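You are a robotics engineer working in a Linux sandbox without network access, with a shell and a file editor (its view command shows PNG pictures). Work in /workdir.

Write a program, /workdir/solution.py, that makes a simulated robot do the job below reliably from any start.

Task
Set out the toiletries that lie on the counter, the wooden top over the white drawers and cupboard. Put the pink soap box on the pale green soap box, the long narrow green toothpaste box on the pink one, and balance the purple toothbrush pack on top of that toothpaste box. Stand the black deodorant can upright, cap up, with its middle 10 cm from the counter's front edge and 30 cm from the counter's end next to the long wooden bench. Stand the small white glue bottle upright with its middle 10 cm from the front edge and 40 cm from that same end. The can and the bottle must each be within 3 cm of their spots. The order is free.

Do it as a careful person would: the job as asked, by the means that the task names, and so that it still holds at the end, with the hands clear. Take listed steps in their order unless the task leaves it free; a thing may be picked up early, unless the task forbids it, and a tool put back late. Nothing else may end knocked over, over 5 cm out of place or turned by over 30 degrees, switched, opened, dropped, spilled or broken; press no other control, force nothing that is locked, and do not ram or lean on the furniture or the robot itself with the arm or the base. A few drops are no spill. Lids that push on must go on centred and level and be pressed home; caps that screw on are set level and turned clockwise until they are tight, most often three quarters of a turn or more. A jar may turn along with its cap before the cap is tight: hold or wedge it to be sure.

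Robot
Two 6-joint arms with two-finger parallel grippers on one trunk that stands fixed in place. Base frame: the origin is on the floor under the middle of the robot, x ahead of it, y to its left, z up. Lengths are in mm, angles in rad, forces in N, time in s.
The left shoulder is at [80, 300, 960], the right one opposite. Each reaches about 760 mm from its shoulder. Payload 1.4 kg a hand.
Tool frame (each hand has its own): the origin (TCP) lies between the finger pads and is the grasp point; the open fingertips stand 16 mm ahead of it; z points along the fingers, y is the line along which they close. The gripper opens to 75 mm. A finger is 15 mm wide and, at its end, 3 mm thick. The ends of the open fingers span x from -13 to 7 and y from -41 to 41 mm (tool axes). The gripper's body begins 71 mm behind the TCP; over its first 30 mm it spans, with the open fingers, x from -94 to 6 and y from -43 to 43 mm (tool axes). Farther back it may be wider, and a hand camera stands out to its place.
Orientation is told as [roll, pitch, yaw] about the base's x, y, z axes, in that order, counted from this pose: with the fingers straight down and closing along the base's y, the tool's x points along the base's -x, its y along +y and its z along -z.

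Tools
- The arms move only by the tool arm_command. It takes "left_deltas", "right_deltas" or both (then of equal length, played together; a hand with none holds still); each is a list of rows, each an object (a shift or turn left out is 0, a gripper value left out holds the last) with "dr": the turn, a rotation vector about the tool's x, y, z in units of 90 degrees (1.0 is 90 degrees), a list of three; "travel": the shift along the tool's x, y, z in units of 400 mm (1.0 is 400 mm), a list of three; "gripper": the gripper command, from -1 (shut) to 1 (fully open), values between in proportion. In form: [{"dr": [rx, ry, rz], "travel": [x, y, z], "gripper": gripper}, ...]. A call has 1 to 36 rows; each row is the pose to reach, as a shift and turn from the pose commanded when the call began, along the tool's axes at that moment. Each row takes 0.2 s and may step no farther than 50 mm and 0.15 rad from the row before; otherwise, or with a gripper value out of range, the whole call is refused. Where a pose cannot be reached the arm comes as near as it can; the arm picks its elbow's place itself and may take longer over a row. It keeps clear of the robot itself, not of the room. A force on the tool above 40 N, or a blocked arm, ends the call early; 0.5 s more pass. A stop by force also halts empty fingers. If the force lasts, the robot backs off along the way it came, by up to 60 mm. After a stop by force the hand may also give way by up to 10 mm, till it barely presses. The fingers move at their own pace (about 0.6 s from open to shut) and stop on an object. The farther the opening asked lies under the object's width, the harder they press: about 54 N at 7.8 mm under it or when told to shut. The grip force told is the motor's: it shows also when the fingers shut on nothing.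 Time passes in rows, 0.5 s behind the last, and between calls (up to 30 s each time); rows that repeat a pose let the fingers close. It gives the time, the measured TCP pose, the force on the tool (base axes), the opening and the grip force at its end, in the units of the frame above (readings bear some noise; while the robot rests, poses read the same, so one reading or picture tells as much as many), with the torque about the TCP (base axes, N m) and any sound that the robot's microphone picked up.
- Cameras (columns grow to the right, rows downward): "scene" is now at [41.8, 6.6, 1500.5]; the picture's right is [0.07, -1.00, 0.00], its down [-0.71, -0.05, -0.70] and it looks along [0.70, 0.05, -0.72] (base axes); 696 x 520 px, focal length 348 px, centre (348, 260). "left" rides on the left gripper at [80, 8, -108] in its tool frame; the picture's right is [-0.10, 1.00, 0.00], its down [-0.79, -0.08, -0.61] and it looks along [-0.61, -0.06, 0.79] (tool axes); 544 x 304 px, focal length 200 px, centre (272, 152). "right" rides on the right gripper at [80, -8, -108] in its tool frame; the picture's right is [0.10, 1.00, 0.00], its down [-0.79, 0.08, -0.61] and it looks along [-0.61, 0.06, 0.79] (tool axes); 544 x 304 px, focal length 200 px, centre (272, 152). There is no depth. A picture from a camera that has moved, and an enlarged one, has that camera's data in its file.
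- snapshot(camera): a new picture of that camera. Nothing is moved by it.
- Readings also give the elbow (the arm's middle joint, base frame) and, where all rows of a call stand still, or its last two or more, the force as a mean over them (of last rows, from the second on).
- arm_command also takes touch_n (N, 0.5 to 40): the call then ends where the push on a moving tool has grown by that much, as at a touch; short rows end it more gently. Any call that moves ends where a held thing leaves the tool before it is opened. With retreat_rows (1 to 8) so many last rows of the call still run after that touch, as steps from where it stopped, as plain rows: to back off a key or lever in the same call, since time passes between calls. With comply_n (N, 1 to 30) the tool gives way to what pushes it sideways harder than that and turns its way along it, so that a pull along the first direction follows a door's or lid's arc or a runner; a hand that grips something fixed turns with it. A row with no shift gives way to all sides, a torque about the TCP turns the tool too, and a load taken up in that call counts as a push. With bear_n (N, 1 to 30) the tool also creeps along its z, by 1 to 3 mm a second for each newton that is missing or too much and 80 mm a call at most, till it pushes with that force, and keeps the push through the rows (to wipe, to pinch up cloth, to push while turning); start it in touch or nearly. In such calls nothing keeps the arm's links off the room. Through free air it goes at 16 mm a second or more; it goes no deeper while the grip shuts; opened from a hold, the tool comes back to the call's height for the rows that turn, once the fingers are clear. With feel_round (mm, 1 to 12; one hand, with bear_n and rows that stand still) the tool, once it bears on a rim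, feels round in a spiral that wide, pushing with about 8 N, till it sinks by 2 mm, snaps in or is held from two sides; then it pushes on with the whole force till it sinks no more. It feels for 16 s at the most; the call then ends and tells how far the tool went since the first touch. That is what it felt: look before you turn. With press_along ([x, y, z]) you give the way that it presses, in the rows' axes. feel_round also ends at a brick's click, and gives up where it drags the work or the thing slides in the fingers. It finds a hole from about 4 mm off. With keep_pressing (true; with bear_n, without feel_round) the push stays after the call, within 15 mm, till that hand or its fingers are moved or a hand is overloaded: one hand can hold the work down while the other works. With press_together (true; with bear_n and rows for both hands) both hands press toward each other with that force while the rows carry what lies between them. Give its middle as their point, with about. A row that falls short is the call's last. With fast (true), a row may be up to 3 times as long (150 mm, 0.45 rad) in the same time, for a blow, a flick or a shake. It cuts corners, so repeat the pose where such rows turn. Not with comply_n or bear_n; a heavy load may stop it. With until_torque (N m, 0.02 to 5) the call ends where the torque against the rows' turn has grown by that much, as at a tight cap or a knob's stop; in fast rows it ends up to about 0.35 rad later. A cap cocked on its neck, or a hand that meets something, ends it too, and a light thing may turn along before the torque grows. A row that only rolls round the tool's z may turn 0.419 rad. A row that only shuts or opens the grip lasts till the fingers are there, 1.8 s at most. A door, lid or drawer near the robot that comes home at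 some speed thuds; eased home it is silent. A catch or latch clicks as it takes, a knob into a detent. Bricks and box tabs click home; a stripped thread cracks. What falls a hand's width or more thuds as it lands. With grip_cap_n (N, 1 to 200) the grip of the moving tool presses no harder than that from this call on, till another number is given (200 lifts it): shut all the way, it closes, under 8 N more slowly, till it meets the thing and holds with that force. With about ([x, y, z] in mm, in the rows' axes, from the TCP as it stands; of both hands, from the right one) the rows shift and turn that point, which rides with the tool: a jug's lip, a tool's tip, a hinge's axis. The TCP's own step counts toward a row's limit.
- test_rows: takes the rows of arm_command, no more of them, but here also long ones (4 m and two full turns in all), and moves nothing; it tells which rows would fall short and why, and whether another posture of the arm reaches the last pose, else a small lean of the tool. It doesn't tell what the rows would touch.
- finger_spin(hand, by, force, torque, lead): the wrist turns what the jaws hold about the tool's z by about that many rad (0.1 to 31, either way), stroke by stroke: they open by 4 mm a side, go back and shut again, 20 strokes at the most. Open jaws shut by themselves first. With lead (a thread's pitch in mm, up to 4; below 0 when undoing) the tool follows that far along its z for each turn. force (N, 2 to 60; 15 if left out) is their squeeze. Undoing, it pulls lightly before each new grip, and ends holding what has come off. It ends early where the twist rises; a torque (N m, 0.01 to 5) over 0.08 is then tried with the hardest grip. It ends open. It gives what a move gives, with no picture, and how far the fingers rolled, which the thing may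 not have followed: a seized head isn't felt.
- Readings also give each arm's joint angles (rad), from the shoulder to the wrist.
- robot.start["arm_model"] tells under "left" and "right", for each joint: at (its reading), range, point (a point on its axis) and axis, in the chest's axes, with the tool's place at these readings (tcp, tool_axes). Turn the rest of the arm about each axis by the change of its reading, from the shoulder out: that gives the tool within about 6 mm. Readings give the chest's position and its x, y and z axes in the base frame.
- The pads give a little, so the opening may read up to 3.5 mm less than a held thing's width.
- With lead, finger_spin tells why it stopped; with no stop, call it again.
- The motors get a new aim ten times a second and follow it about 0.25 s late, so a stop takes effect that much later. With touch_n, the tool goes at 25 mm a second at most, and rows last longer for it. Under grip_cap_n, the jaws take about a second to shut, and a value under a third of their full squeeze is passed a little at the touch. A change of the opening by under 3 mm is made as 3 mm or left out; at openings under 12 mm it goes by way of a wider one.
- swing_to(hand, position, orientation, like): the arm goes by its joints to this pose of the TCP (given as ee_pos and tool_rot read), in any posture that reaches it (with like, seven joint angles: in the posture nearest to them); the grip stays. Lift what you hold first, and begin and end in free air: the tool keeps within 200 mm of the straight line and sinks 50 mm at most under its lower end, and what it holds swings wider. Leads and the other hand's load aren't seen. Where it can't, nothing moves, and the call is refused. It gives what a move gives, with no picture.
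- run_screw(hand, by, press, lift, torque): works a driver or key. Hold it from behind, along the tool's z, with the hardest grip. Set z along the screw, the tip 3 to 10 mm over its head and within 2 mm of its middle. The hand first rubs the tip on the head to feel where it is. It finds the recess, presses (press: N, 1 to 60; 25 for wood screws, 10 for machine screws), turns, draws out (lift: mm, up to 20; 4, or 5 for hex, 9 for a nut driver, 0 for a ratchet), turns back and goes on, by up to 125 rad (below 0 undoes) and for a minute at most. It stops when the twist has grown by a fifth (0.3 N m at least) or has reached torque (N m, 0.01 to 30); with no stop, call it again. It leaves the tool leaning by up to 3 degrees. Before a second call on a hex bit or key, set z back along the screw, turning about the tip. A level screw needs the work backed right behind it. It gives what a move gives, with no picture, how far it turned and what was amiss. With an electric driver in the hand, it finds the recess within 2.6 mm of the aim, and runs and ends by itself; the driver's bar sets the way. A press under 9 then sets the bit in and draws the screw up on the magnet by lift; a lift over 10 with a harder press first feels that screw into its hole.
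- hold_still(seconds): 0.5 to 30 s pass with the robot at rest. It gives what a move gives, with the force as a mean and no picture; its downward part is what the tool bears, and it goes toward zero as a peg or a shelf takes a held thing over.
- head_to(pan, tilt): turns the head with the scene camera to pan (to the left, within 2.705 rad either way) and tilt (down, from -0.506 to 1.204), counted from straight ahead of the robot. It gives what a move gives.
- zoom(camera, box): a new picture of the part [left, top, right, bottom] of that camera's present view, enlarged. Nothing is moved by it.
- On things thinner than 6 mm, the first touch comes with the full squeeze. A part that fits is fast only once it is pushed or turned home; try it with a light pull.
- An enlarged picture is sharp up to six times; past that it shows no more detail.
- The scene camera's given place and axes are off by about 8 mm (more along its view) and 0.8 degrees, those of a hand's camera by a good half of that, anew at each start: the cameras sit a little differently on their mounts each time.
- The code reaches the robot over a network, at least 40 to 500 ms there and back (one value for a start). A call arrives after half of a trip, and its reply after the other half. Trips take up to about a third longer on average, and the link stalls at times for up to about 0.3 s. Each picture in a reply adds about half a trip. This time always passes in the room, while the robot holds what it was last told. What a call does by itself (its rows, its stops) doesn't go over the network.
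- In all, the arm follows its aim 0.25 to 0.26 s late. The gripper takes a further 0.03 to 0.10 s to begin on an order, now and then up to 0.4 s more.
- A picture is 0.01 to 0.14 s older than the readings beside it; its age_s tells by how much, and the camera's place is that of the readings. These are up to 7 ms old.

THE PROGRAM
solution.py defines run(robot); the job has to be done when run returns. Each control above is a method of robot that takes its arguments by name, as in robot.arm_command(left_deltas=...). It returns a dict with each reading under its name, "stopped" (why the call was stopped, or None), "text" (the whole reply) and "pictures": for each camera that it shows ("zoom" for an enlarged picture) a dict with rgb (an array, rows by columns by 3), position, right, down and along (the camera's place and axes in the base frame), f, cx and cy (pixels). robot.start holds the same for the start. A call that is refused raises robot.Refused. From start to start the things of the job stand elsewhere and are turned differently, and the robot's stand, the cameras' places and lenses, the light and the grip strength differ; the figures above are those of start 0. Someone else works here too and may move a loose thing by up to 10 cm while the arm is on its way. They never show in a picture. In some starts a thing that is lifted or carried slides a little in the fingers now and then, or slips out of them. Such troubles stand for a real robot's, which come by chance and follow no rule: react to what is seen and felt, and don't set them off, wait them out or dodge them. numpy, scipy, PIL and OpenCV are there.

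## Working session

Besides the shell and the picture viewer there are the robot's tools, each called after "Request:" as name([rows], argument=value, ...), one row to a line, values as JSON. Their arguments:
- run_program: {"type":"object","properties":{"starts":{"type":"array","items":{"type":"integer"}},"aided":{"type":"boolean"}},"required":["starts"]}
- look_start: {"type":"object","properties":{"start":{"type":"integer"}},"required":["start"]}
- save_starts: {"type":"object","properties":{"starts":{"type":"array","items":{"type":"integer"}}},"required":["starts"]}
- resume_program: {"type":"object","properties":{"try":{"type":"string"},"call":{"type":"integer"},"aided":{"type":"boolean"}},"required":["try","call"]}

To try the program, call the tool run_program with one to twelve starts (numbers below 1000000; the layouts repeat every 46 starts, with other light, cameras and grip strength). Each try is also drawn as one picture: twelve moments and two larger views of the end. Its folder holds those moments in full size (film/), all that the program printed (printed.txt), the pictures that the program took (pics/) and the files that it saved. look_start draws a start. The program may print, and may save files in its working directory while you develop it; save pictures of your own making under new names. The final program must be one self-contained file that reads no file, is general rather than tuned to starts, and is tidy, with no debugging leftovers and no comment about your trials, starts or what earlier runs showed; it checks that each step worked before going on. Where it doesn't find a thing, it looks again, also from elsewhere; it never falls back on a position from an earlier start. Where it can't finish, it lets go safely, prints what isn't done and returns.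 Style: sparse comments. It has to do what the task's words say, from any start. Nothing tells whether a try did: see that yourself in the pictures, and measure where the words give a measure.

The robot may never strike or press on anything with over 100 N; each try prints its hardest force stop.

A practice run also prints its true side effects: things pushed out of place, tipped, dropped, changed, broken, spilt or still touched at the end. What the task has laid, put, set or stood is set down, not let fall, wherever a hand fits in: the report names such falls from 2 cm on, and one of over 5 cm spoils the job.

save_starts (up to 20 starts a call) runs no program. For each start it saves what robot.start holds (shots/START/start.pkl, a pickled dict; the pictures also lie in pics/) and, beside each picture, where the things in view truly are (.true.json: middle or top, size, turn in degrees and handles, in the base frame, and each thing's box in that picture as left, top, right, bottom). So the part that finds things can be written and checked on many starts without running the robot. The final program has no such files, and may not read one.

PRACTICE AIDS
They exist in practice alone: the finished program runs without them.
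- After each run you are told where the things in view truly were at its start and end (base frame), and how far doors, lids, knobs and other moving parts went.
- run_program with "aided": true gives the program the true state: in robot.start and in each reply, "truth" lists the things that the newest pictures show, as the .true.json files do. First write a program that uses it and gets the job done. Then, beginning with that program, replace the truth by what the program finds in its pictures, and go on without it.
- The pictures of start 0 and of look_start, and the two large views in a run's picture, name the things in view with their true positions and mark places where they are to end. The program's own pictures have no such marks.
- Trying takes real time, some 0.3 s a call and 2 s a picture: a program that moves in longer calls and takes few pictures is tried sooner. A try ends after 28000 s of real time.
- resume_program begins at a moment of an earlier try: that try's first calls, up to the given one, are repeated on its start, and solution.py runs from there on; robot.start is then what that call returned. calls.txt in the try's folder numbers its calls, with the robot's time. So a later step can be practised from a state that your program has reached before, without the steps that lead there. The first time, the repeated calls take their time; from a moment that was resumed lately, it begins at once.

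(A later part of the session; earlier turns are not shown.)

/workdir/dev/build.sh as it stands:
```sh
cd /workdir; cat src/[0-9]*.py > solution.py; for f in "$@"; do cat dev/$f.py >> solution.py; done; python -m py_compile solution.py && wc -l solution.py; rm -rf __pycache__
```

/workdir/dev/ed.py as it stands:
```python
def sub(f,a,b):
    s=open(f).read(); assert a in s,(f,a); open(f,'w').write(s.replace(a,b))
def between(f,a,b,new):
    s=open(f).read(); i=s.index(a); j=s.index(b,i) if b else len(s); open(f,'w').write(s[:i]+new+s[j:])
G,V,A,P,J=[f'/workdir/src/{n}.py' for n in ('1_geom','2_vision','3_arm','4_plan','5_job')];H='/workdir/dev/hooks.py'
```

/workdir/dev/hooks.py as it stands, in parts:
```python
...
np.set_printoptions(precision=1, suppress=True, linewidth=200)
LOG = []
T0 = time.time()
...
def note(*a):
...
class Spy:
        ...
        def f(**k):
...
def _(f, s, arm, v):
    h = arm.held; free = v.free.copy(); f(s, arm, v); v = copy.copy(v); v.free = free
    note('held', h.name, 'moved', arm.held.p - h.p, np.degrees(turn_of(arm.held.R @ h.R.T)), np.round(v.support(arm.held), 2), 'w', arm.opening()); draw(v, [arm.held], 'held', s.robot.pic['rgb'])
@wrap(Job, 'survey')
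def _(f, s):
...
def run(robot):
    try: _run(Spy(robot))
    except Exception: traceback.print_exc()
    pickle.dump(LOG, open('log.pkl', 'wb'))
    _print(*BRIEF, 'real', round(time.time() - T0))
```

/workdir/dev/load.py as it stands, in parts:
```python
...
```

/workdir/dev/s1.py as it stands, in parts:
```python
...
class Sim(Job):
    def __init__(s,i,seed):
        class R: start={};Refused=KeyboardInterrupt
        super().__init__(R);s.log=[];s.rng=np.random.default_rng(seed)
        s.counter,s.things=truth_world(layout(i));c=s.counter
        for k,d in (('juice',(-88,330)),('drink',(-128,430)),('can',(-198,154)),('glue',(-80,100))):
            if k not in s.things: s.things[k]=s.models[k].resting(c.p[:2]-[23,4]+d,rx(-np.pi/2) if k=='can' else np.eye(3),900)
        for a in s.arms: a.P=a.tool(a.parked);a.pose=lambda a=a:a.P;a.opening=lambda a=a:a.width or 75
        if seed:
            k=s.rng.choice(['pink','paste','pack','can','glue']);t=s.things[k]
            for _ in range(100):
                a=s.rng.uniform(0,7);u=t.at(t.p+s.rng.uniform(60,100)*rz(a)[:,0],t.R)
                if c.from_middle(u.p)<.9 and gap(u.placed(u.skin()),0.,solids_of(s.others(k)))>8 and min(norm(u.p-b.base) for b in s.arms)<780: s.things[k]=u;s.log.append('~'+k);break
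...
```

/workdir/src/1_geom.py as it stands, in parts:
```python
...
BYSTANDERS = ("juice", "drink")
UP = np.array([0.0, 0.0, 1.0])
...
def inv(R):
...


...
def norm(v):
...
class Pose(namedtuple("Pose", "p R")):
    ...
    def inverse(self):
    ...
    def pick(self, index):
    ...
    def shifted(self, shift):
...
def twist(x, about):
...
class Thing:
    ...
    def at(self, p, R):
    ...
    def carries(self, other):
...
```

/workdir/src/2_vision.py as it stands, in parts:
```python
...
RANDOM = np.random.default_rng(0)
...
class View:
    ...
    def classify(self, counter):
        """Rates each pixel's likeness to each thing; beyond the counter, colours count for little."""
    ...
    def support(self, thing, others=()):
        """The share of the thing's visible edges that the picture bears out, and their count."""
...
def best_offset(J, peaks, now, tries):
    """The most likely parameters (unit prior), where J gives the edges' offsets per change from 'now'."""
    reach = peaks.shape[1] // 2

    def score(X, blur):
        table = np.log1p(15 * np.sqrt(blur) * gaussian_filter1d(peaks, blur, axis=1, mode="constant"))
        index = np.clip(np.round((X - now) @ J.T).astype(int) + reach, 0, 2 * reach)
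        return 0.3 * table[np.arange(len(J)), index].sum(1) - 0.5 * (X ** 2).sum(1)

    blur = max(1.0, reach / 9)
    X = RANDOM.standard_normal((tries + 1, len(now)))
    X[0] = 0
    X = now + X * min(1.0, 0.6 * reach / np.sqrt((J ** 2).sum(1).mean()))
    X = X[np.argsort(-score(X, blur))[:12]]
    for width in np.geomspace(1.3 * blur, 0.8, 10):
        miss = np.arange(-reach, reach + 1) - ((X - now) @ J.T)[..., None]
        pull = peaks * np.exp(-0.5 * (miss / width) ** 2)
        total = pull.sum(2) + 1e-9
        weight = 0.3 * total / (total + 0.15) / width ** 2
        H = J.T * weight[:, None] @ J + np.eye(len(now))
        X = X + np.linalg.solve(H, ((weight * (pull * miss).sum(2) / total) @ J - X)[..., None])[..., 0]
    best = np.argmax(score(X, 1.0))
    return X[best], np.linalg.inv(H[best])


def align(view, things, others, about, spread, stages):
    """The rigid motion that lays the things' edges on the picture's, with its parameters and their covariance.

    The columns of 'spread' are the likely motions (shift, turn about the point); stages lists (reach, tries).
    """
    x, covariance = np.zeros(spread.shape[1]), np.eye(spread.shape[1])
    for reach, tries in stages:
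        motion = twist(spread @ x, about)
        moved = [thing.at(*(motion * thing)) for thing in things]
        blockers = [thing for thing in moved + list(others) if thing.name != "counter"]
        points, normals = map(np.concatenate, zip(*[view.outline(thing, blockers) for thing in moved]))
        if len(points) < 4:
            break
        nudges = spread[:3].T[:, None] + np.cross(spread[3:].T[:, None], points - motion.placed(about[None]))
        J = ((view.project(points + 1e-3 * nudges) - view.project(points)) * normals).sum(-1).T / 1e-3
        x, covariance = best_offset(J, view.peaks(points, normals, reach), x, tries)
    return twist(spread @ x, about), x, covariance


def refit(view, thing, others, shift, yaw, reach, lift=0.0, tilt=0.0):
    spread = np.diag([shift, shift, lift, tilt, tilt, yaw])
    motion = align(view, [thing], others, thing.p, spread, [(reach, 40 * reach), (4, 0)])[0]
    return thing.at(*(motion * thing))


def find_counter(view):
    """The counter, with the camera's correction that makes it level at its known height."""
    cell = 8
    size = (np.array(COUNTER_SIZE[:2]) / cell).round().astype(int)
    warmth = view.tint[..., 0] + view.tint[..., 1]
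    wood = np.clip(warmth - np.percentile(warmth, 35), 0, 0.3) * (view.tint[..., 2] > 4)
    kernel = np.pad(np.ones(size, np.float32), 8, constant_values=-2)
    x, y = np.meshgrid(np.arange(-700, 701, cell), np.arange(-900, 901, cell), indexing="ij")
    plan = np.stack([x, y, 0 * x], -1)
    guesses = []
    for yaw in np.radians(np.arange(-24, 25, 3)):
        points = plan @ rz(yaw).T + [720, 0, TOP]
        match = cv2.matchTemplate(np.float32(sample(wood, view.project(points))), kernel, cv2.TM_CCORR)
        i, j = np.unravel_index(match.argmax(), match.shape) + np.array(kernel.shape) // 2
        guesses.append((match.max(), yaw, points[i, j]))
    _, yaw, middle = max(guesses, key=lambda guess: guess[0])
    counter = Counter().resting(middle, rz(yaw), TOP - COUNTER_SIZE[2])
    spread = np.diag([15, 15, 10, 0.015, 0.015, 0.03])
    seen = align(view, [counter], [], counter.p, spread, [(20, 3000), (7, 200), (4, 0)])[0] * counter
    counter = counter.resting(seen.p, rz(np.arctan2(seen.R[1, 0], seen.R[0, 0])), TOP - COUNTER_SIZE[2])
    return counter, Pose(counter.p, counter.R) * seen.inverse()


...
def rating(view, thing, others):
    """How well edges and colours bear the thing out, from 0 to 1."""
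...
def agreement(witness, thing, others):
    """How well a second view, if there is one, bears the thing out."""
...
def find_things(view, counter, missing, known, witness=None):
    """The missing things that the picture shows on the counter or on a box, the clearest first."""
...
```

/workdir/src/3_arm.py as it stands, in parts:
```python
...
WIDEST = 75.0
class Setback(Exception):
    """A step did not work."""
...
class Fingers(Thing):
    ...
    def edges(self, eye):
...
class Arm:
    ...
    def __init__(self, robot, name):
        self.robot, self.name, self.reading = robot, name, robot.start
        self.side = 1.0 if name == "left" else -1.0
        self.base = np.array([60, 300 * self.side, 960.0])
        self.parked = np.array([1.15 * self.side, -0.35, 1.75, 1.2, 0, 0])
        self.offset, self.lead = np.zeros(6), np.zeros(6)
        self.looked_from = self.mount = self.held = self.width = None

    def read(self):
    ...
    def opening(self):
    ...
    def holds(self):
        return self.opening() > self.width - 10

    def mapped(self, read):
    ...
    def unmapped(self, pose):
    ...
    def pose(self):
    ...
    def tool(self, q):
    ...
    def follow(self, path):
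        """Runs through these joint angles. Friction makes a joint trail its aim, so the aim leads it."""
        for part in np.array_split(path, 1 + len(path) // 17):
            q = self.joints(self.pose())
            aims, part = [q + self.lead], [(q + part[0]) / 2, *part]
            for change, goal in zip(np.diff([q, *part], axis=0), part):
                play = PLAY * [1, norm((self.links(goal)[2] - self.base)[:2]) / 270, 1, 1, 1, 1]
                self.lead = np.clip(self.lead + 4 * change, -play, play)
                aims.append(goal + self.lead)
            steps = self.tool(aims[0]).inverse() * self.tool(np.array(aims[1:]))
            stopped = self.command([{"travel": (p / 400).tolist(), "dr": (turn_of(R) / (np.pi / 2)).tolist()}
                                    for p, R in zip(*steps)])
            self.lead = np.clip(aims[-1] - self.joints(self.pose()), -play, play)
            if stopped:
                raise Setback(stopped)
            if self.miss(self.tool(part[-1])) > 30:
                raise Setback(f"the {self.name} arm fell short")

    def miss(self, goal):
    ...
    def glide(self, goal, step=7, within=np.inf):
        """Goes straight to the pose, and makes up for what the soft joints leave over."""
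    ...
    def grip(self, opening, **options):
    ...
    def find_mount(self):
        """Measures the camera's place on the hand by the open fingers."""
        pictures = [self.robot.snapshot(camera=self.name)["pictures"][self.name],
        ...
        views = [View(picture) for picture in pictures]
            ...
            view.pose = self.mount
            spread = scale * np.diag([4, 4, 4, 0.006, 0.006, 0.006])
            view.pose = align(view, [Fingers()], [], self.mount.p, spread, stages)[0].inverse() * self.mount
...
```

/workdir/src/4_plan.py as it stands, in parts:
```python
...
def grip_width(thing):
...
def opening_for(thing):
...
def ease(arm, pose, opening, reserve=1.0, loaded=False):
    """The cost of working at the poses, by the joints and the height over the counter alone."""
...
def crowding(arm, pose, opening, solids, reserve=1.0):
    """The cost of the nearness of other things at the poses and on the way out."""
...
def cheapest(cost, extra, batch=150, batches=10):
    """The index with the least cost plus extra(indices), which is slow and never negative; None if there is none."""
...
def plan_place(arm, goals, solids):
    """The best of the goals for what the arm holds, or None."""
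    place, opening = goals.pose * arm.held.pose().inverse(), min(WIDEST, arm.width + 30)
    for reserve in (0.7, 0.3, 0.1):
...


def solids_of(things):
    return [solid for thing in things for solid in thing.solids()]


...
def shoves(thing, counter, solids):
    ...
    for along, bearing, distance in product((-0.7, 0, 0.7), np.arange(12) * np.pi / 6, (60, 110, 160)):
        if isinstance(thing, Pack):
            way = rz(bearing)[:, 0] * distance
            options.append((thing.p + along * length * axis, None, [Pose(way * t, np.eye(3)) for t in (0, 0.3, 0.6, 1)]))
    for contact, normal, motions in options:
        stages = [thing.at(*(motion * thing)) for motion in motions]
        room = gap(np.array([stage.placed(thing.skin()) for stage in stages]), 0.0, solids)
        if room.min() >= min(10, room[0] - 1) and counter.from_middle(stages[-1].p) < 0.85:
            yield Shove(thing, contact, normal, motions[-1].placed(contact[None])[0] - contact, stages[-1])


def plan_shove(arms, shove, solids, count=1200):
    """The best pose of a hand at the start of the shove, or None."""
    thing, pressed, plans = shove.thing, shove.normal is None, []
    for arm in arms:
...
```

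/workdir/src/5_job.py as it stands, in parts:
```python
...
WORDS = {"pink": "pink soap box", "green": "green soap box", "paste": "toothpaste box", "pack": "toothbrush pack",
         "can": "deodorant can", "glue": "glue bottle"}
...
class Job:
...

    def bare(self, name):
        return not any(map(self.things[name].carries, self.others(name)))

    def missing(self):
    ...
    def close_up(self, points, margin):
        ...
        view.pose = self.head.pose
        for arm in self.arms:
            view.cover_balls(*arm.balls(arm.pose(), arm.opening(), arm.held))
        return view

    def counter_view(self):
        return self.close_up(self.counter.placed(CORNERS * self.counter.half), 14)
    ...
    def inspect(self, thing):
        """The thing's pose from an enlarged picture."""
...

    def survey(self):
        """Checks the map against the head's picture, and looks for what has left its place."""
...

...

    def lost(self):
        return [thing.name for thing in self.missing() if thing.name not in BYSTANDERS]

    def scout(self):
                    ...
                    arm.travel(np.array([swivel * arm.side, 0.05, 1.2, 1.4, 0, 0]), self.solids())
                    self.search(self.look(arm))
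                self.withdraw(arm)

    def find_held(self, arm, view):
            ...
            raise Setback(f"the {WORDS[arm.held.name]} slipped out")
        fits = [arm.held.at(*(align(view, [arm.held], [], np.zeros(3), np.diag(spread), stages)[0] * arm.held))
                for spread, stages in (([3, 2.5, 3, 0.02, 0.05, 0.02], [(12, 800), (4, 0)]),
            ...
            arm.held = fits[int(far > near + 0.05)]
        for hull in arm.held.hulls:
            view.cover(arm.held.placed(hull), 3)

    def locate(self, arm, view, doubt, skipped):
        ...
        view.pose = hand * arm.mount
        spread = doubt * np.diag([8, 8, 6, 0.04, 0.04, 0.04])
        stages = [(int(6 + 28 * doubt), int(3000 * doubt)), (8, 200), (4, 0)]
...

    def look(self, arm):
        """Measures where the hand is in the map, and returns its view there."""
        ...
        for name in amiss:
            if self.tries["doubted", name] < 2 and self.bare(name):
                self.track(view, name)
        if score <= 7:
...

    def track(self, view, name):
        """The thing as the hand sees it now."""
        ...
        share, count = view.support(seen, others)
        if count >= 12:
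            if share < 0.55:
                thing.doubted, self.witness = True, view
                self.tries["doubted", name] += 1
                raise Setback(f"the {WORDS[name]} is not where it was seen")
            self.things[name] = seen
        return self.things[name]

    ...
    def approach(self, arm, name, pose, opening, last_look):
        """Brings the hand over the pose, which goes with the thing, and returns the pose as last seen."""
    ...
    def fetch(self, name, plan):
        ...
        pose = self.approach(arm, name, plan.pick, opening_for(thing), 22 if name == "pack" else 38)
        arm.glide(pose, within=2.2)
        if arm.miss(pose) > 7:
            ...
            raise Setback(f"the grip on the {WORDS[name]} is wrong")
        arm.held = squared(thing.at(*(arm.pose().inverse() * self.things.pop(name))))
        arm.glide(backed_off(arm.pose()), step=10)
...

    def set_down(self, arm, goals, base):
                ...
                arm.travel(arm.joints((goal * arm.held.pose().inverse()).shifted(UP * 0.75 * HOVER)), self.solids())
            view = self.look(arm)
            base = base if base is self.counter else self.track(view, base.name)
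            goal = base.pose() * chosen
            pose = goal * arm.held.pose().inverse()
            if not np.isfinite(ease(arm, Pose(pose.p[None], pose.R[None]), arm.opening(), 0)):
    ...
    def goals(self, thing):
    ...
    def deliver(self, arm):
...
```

View /tmp/m.jpg

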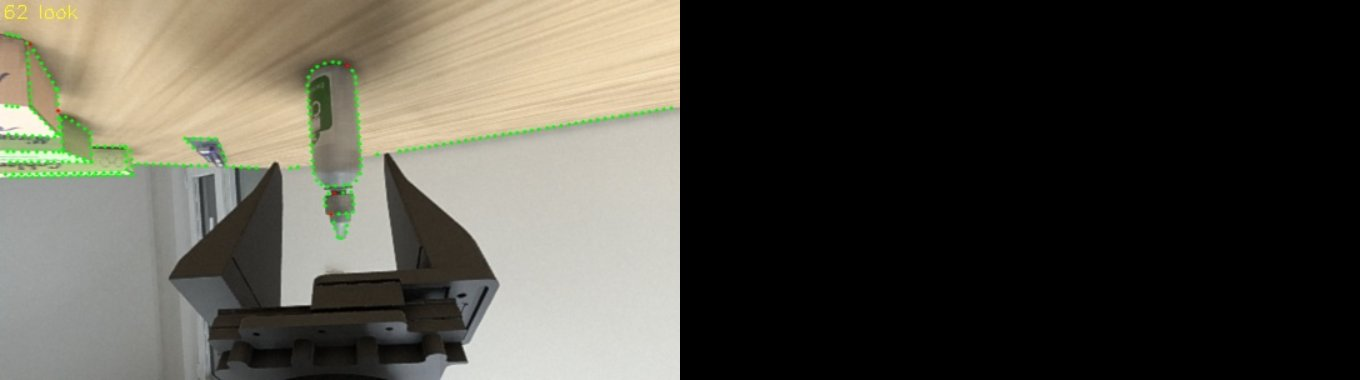

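```bash
cd /workdir && cat > /tmp/e.py <<'E'
exec(open('/workdir/dev/ed.py').read())
sub(A,'''            steps = self.tool(aims[0]).inverse() * self.tool(np.array(aims[1:]))
''','''            poses = self.unmapped(self.tool(np.array(aims)))
            steps = poses.pick(0).inverse() * poses.pick(slice(1, None))
''')
sub(A,'''        return self.opening() > self.width - 10
''','''        """Whether something is between the fingers. A grip that has gone slack is shut again first."""
        if self.reading[self.name + "_gripper_force"] < 3:
            self.grip(0)
        return self.opening() > 8
''')
sub(A,'self.held = self.width = None','self.held = None')
sub(P,'min(WIDEST, arm.width + 30)','min(WIDEST, arm.opening() + 30)')
between(P,'    place, opening = goals.pose * arm.held','def solids_of','''    opening = min(WIDEST, arm.opening() + 30)
    for reserve, lift in ((0.7, 0), (0.3, 0), (0.1, 0), (0.1, 6), (0.1, 12)):
        poses = goals.pose.shifted(UP * lift)
        place = poses * arm.held.pose().inverse()
        best, _ = cheapest(goals.cost + ease(arm, place, opening, reserve, loaded=True),
                           lambda i: crowding(arm, place.pick(i), opening, solids, reserve))
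        if best is not None:
            return poses.pick(best)
    return None


''')
between(V,'def align(view','    for reach, tries in stages','''def align(view, things, others, about, spread, stages, x=np.zeros(6)):
    """The rigid motion that lays the things' edges on the picture's, and its parameters.

    'spread' holds the likely shifts and turns about the point; stages lists (reach, tries); x is where to begin.
    """
    spread = np.diag(spread)
''')
sub(V,'x, covariance = best_offset(','x = best_offset(')
sub(V,'return twist(spread @ x, about), x, covariance','return twist(spread @ x, about), x')
sub(V,'''    best = np.argmax(score(X, 1.0))
    return X[best], np.linalg.inv(H[best])''','''    return X[np.argmax(score(X, 1.0))]''')
between(V,'def refit(','def find_counter','''def refit(view, thing, others, shift, yaw, reach):
    motion = align(view, [thing], others, thing.p, [shift, shift, 0, 0, 0, yaw], [(reach, 40 * reach), (4, 0)])[0]
    return thing.at(*(motion * thing))


def refit_held(view, held):
    """The held thing in the tool's axes: most often near where it was, else slid or turned in the fingers."""
    across, fits = 4 if isinstance(held, Pack) else 1.5, [(0.0, held)]
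    for spread, rarity, starts in (([1.5, across, 1.5, 0.02, 0.03, 0.02], 0, 12), ([10, across, 10, 0.04, 0.25, 0.04], 4, 30)):
        for start in [np.zeros(6), *RANDOM.standard_normal((starts, 6))]:
            motion, x = align(view, [held], [], np.zeros(3), spread, [(16, 200), (8, 0), (4, 0)], start)
            fit = held.at(*(motion * held))
            share, count = view.support(fit)
            fits.append((0.7 * count * (share - 0.5) - x @ x / 2 - rarity, fit))
    return max(fits, key=lambda pair: pair[0])[1]


''')
sub(V,'spread = np.diag([15, 15, 10, 0.015, 0.015, 0.03])','spread = [15, 15, 10, 0.015, 0.015, 0.03]')
sub(A,'scale * np.diag([4, 4, 4, 0.006, 0.006, 0.006])','scale * np.array([4, 4, 4, 0.006, 0.006, 0.006])')
sub(J,'doubt * np.diag([8, 8, 6, 0.04, 0.04, 0.04])','doubt * np.array([8, 8, 6, 0.04, 0.04, 0.04])')
between(J,'    def survey(self):','    def lost(self):','''    def recheck(self, view, thing):
        """The thing's pose by the head's view, or None if it has gone."""
        name, others = thing.name, self.others(thing.name)
        hidden = view.support(thing, others)[1] < 12
        if hidden and not thing.doubted:
            return thing
        seen = refit(view, thing, others, 4, 4 / thing.half.max(), 8)
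        value = rating(view, seen, others)
        if thing.doubted or (value < 0.6 and name not in BYSTANDERS):
            rival = find_things(view, self.counter, [thing], others, self.witness).get(name)
            bar = value * agreement(self.witness, seen, others) + (-0.05 if thing.doubted else 0.1)
            if rival and rating(view, rival, others) * agreement(self.witness, rival, others) > max(bar, 0.3):
                return self.inspect(rival)
        if hidden and self.carrier():
            return (self.witness and self.search(self.witness, name)) or thing.at(*thing.pose())
        if value < 0.25:
            return None
        if value > rating(view, thing, others) + 0.1 and name not in BYSTANDERS:
            return self.inspect(seen)
        return thing.at(*(thing if type(thing) is Bottle and norm(seen.p - thing.p) < 6 else seen).pose())

    def survey(self):
        """Checks the map against the head's picture, and looks for what has left its place."""
        view = self.counter_view()
        view.classify(self.counter)
        for name, thing in sorted(self.things.items(), key=lambda item: -item[1].p[2]):
            if thing.doubted or not self.carrier():
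                self.note(name, self.recheck(view, thing))
        for name, thing in sorted(self.things.items(), key=lambda item: item[1].p[2]):
            if not any(base.carries(thing) for base in [self.counter, *self.others(name)]):
                del self.things[name]
        found = find_things(view, self.counter, self.missing(), self.others(), self.witness)
        self.things.update(found)
        self.things.update({name: self.inspect(thing) for name, thing in found.items() if name not in BYSTANDERS})
        self.witness = None

    def search(self, view, name):
        """The thing, if a hand's view shows it clearly."""
        view.classify(self.counter)
        found = find_things(view, self.counter, [self.models[name]], self.others(name)).get(name)
        return found if found and rating(view, found, self.others(name)) > 0.45 else None

''')
sub(J,'''                    self.search(self.look(arm))
''','''                    view = self.look(arm)
                    for name in self.lost():
                        self.note(name, self.search(view, name))
''')
sub(J,'''    def bare(self, name):''','''    def note(self, name, thing):
        self.things.pop(name, None)
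        if thing:
            self.things[name] = thing

    def carrier(self):
        return next((arm for arm in self.arms if arm.held), None)

    def bare(self, name):''')
between(J,'        fits = [arm.held.at(*(align','        for hull in arm.held.hulls','''        arm.held = refit_held(view, arm.held)
''')
sub(J,'''            if self.tries["doubted", name] < 2 and self.bare(name):
                self.track(view, name)''','''            if self.bare(name) and view.support(self.things[name], self.others())[1] >= 25:
                self.track(view, name, insist=False)''')
sub(J,'def track(self, view, name):','def track(self, view, name, insist=True):')
sub(J,'''        if count >= 12:
            if share < 0.55:
                thing.doubted, self.witness = True, view
                self.tries["doubted", name] += 1
                raise Setback(f"the {WORDS[name]} is not where it was seen")
            self.things[name] = seen
''','''        if count >= 12 and share >= 0.55:
            self.things[name] = seen
        elif count >= 12 and (insist or self.tries["doubted", name] < 2):
            thing.doubted, self.witness = True, view
            self.tries["doubted", name] += 1
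            raise Setback(f"the {WORDS[name]} is not where it was seen")
''')
sub(J,'self.track(view, base.name)','self.track(view, base.name, insist=self.counter.carries(base))')
between(J,'        arm.glide(pose, within=2.2)','        arm.held = squared','''        if isinstance(thing, Pack):
            # The fingers narrow above the card, so that they take the blister and not the card's edges.
            arm.glide(pose.shifted(UP * 5), within=2.2)
            arm.grip(31)
        arm.glide(pose, within=2.2)
        if arm.miss(pose) > 7:
            raise Setback(f"the fingers do not get round the {WORDS[name]}")
        thing = self.track(self.look(arm), name)
        arm.grip(0)
        if not -7 < arm.opening() - grip_width(thing) < (13 if thing.name == "glue" else 8):
            arm.grip(opening_for(thing))
            raise Setback(f"the grip on the {WORDS[name]} is wrong")
''')
sub(J,'''        for arm in self.arms:
            if arm.held:
                self.deliver(arm)
                return True
''','''        if self.carrier():
            self.deliver(self.carrier())
            return True
''')
sub(H,'''f(s, arm, v); v = copy.copy(v); v.free = free
''','''f(s, arm, v); v = copy.copy(v); v.free = free
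    HELD.append((len(LOG), arm.name, h.name, h.p, h.R, arm.held.p, arm.held.R, tuple(arm.mount), arm.opening(), arm.pose().R))
''')
sub(H,'LOG = []','LOG = []; HELD = []')
sub(H,"    pickle.dump(LOG, open('log.pkl', 'wb'))","    pickle.dump(LOG, open('log.pkl', 'wb')); pickle.dump(HELD, open('held.pkl', 'wb'))")
E
python /tmp/e.py && sh dev/build.sh hooks; grep -n "\.width\|np.diag" src/*.py; sed -i 's/a.opening=lambda a=a:a.width or 75/a.width=None;a.opening=lambda a=a:a.width or 75/' dev/s1.py
```

```text
1689 solution.py
src/1_geom.py:22:DOWN = np.diag([-1.0, 1.0, -1.0])
src/2_vision.py:170:    spread = np.diag(spread)
```

```bash
cd /workdir && cat > /tmp/e.py <<'E'
exec(open('/workdir/dev/ed.py').read())
between(J,'''        pose = self.approach(arm, name, plan.pick, opening_for(thing)''','        arm.grip(0)\n','''        flat = isinstance(thing, Pack)
        pose = self.approach(arm, name, plan.pick, opening_for(thing), 26 if flat else 38).shifted(UP * 5 * flat)
        arm.glide(pose, within=2.2)
        if arm.miss(pose) > 7:
            raise Setback(f"the fingers do not get round the {WORDS[name]}")
        thing = self.track(self.look(arm), name)
        if flat:
            # The fingers narrow above the card, so that they take the blister and not the card's edges.
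            arm.grip(28)
            arm.glide(arm.pose().shifted(UP * (pose.p[2] - 5 - arm.pose().p[2])), within=2.2)
''')
E
python /tmp/e.py && sh dev/build.sh hooks
```

```text
1690 solution.py
```

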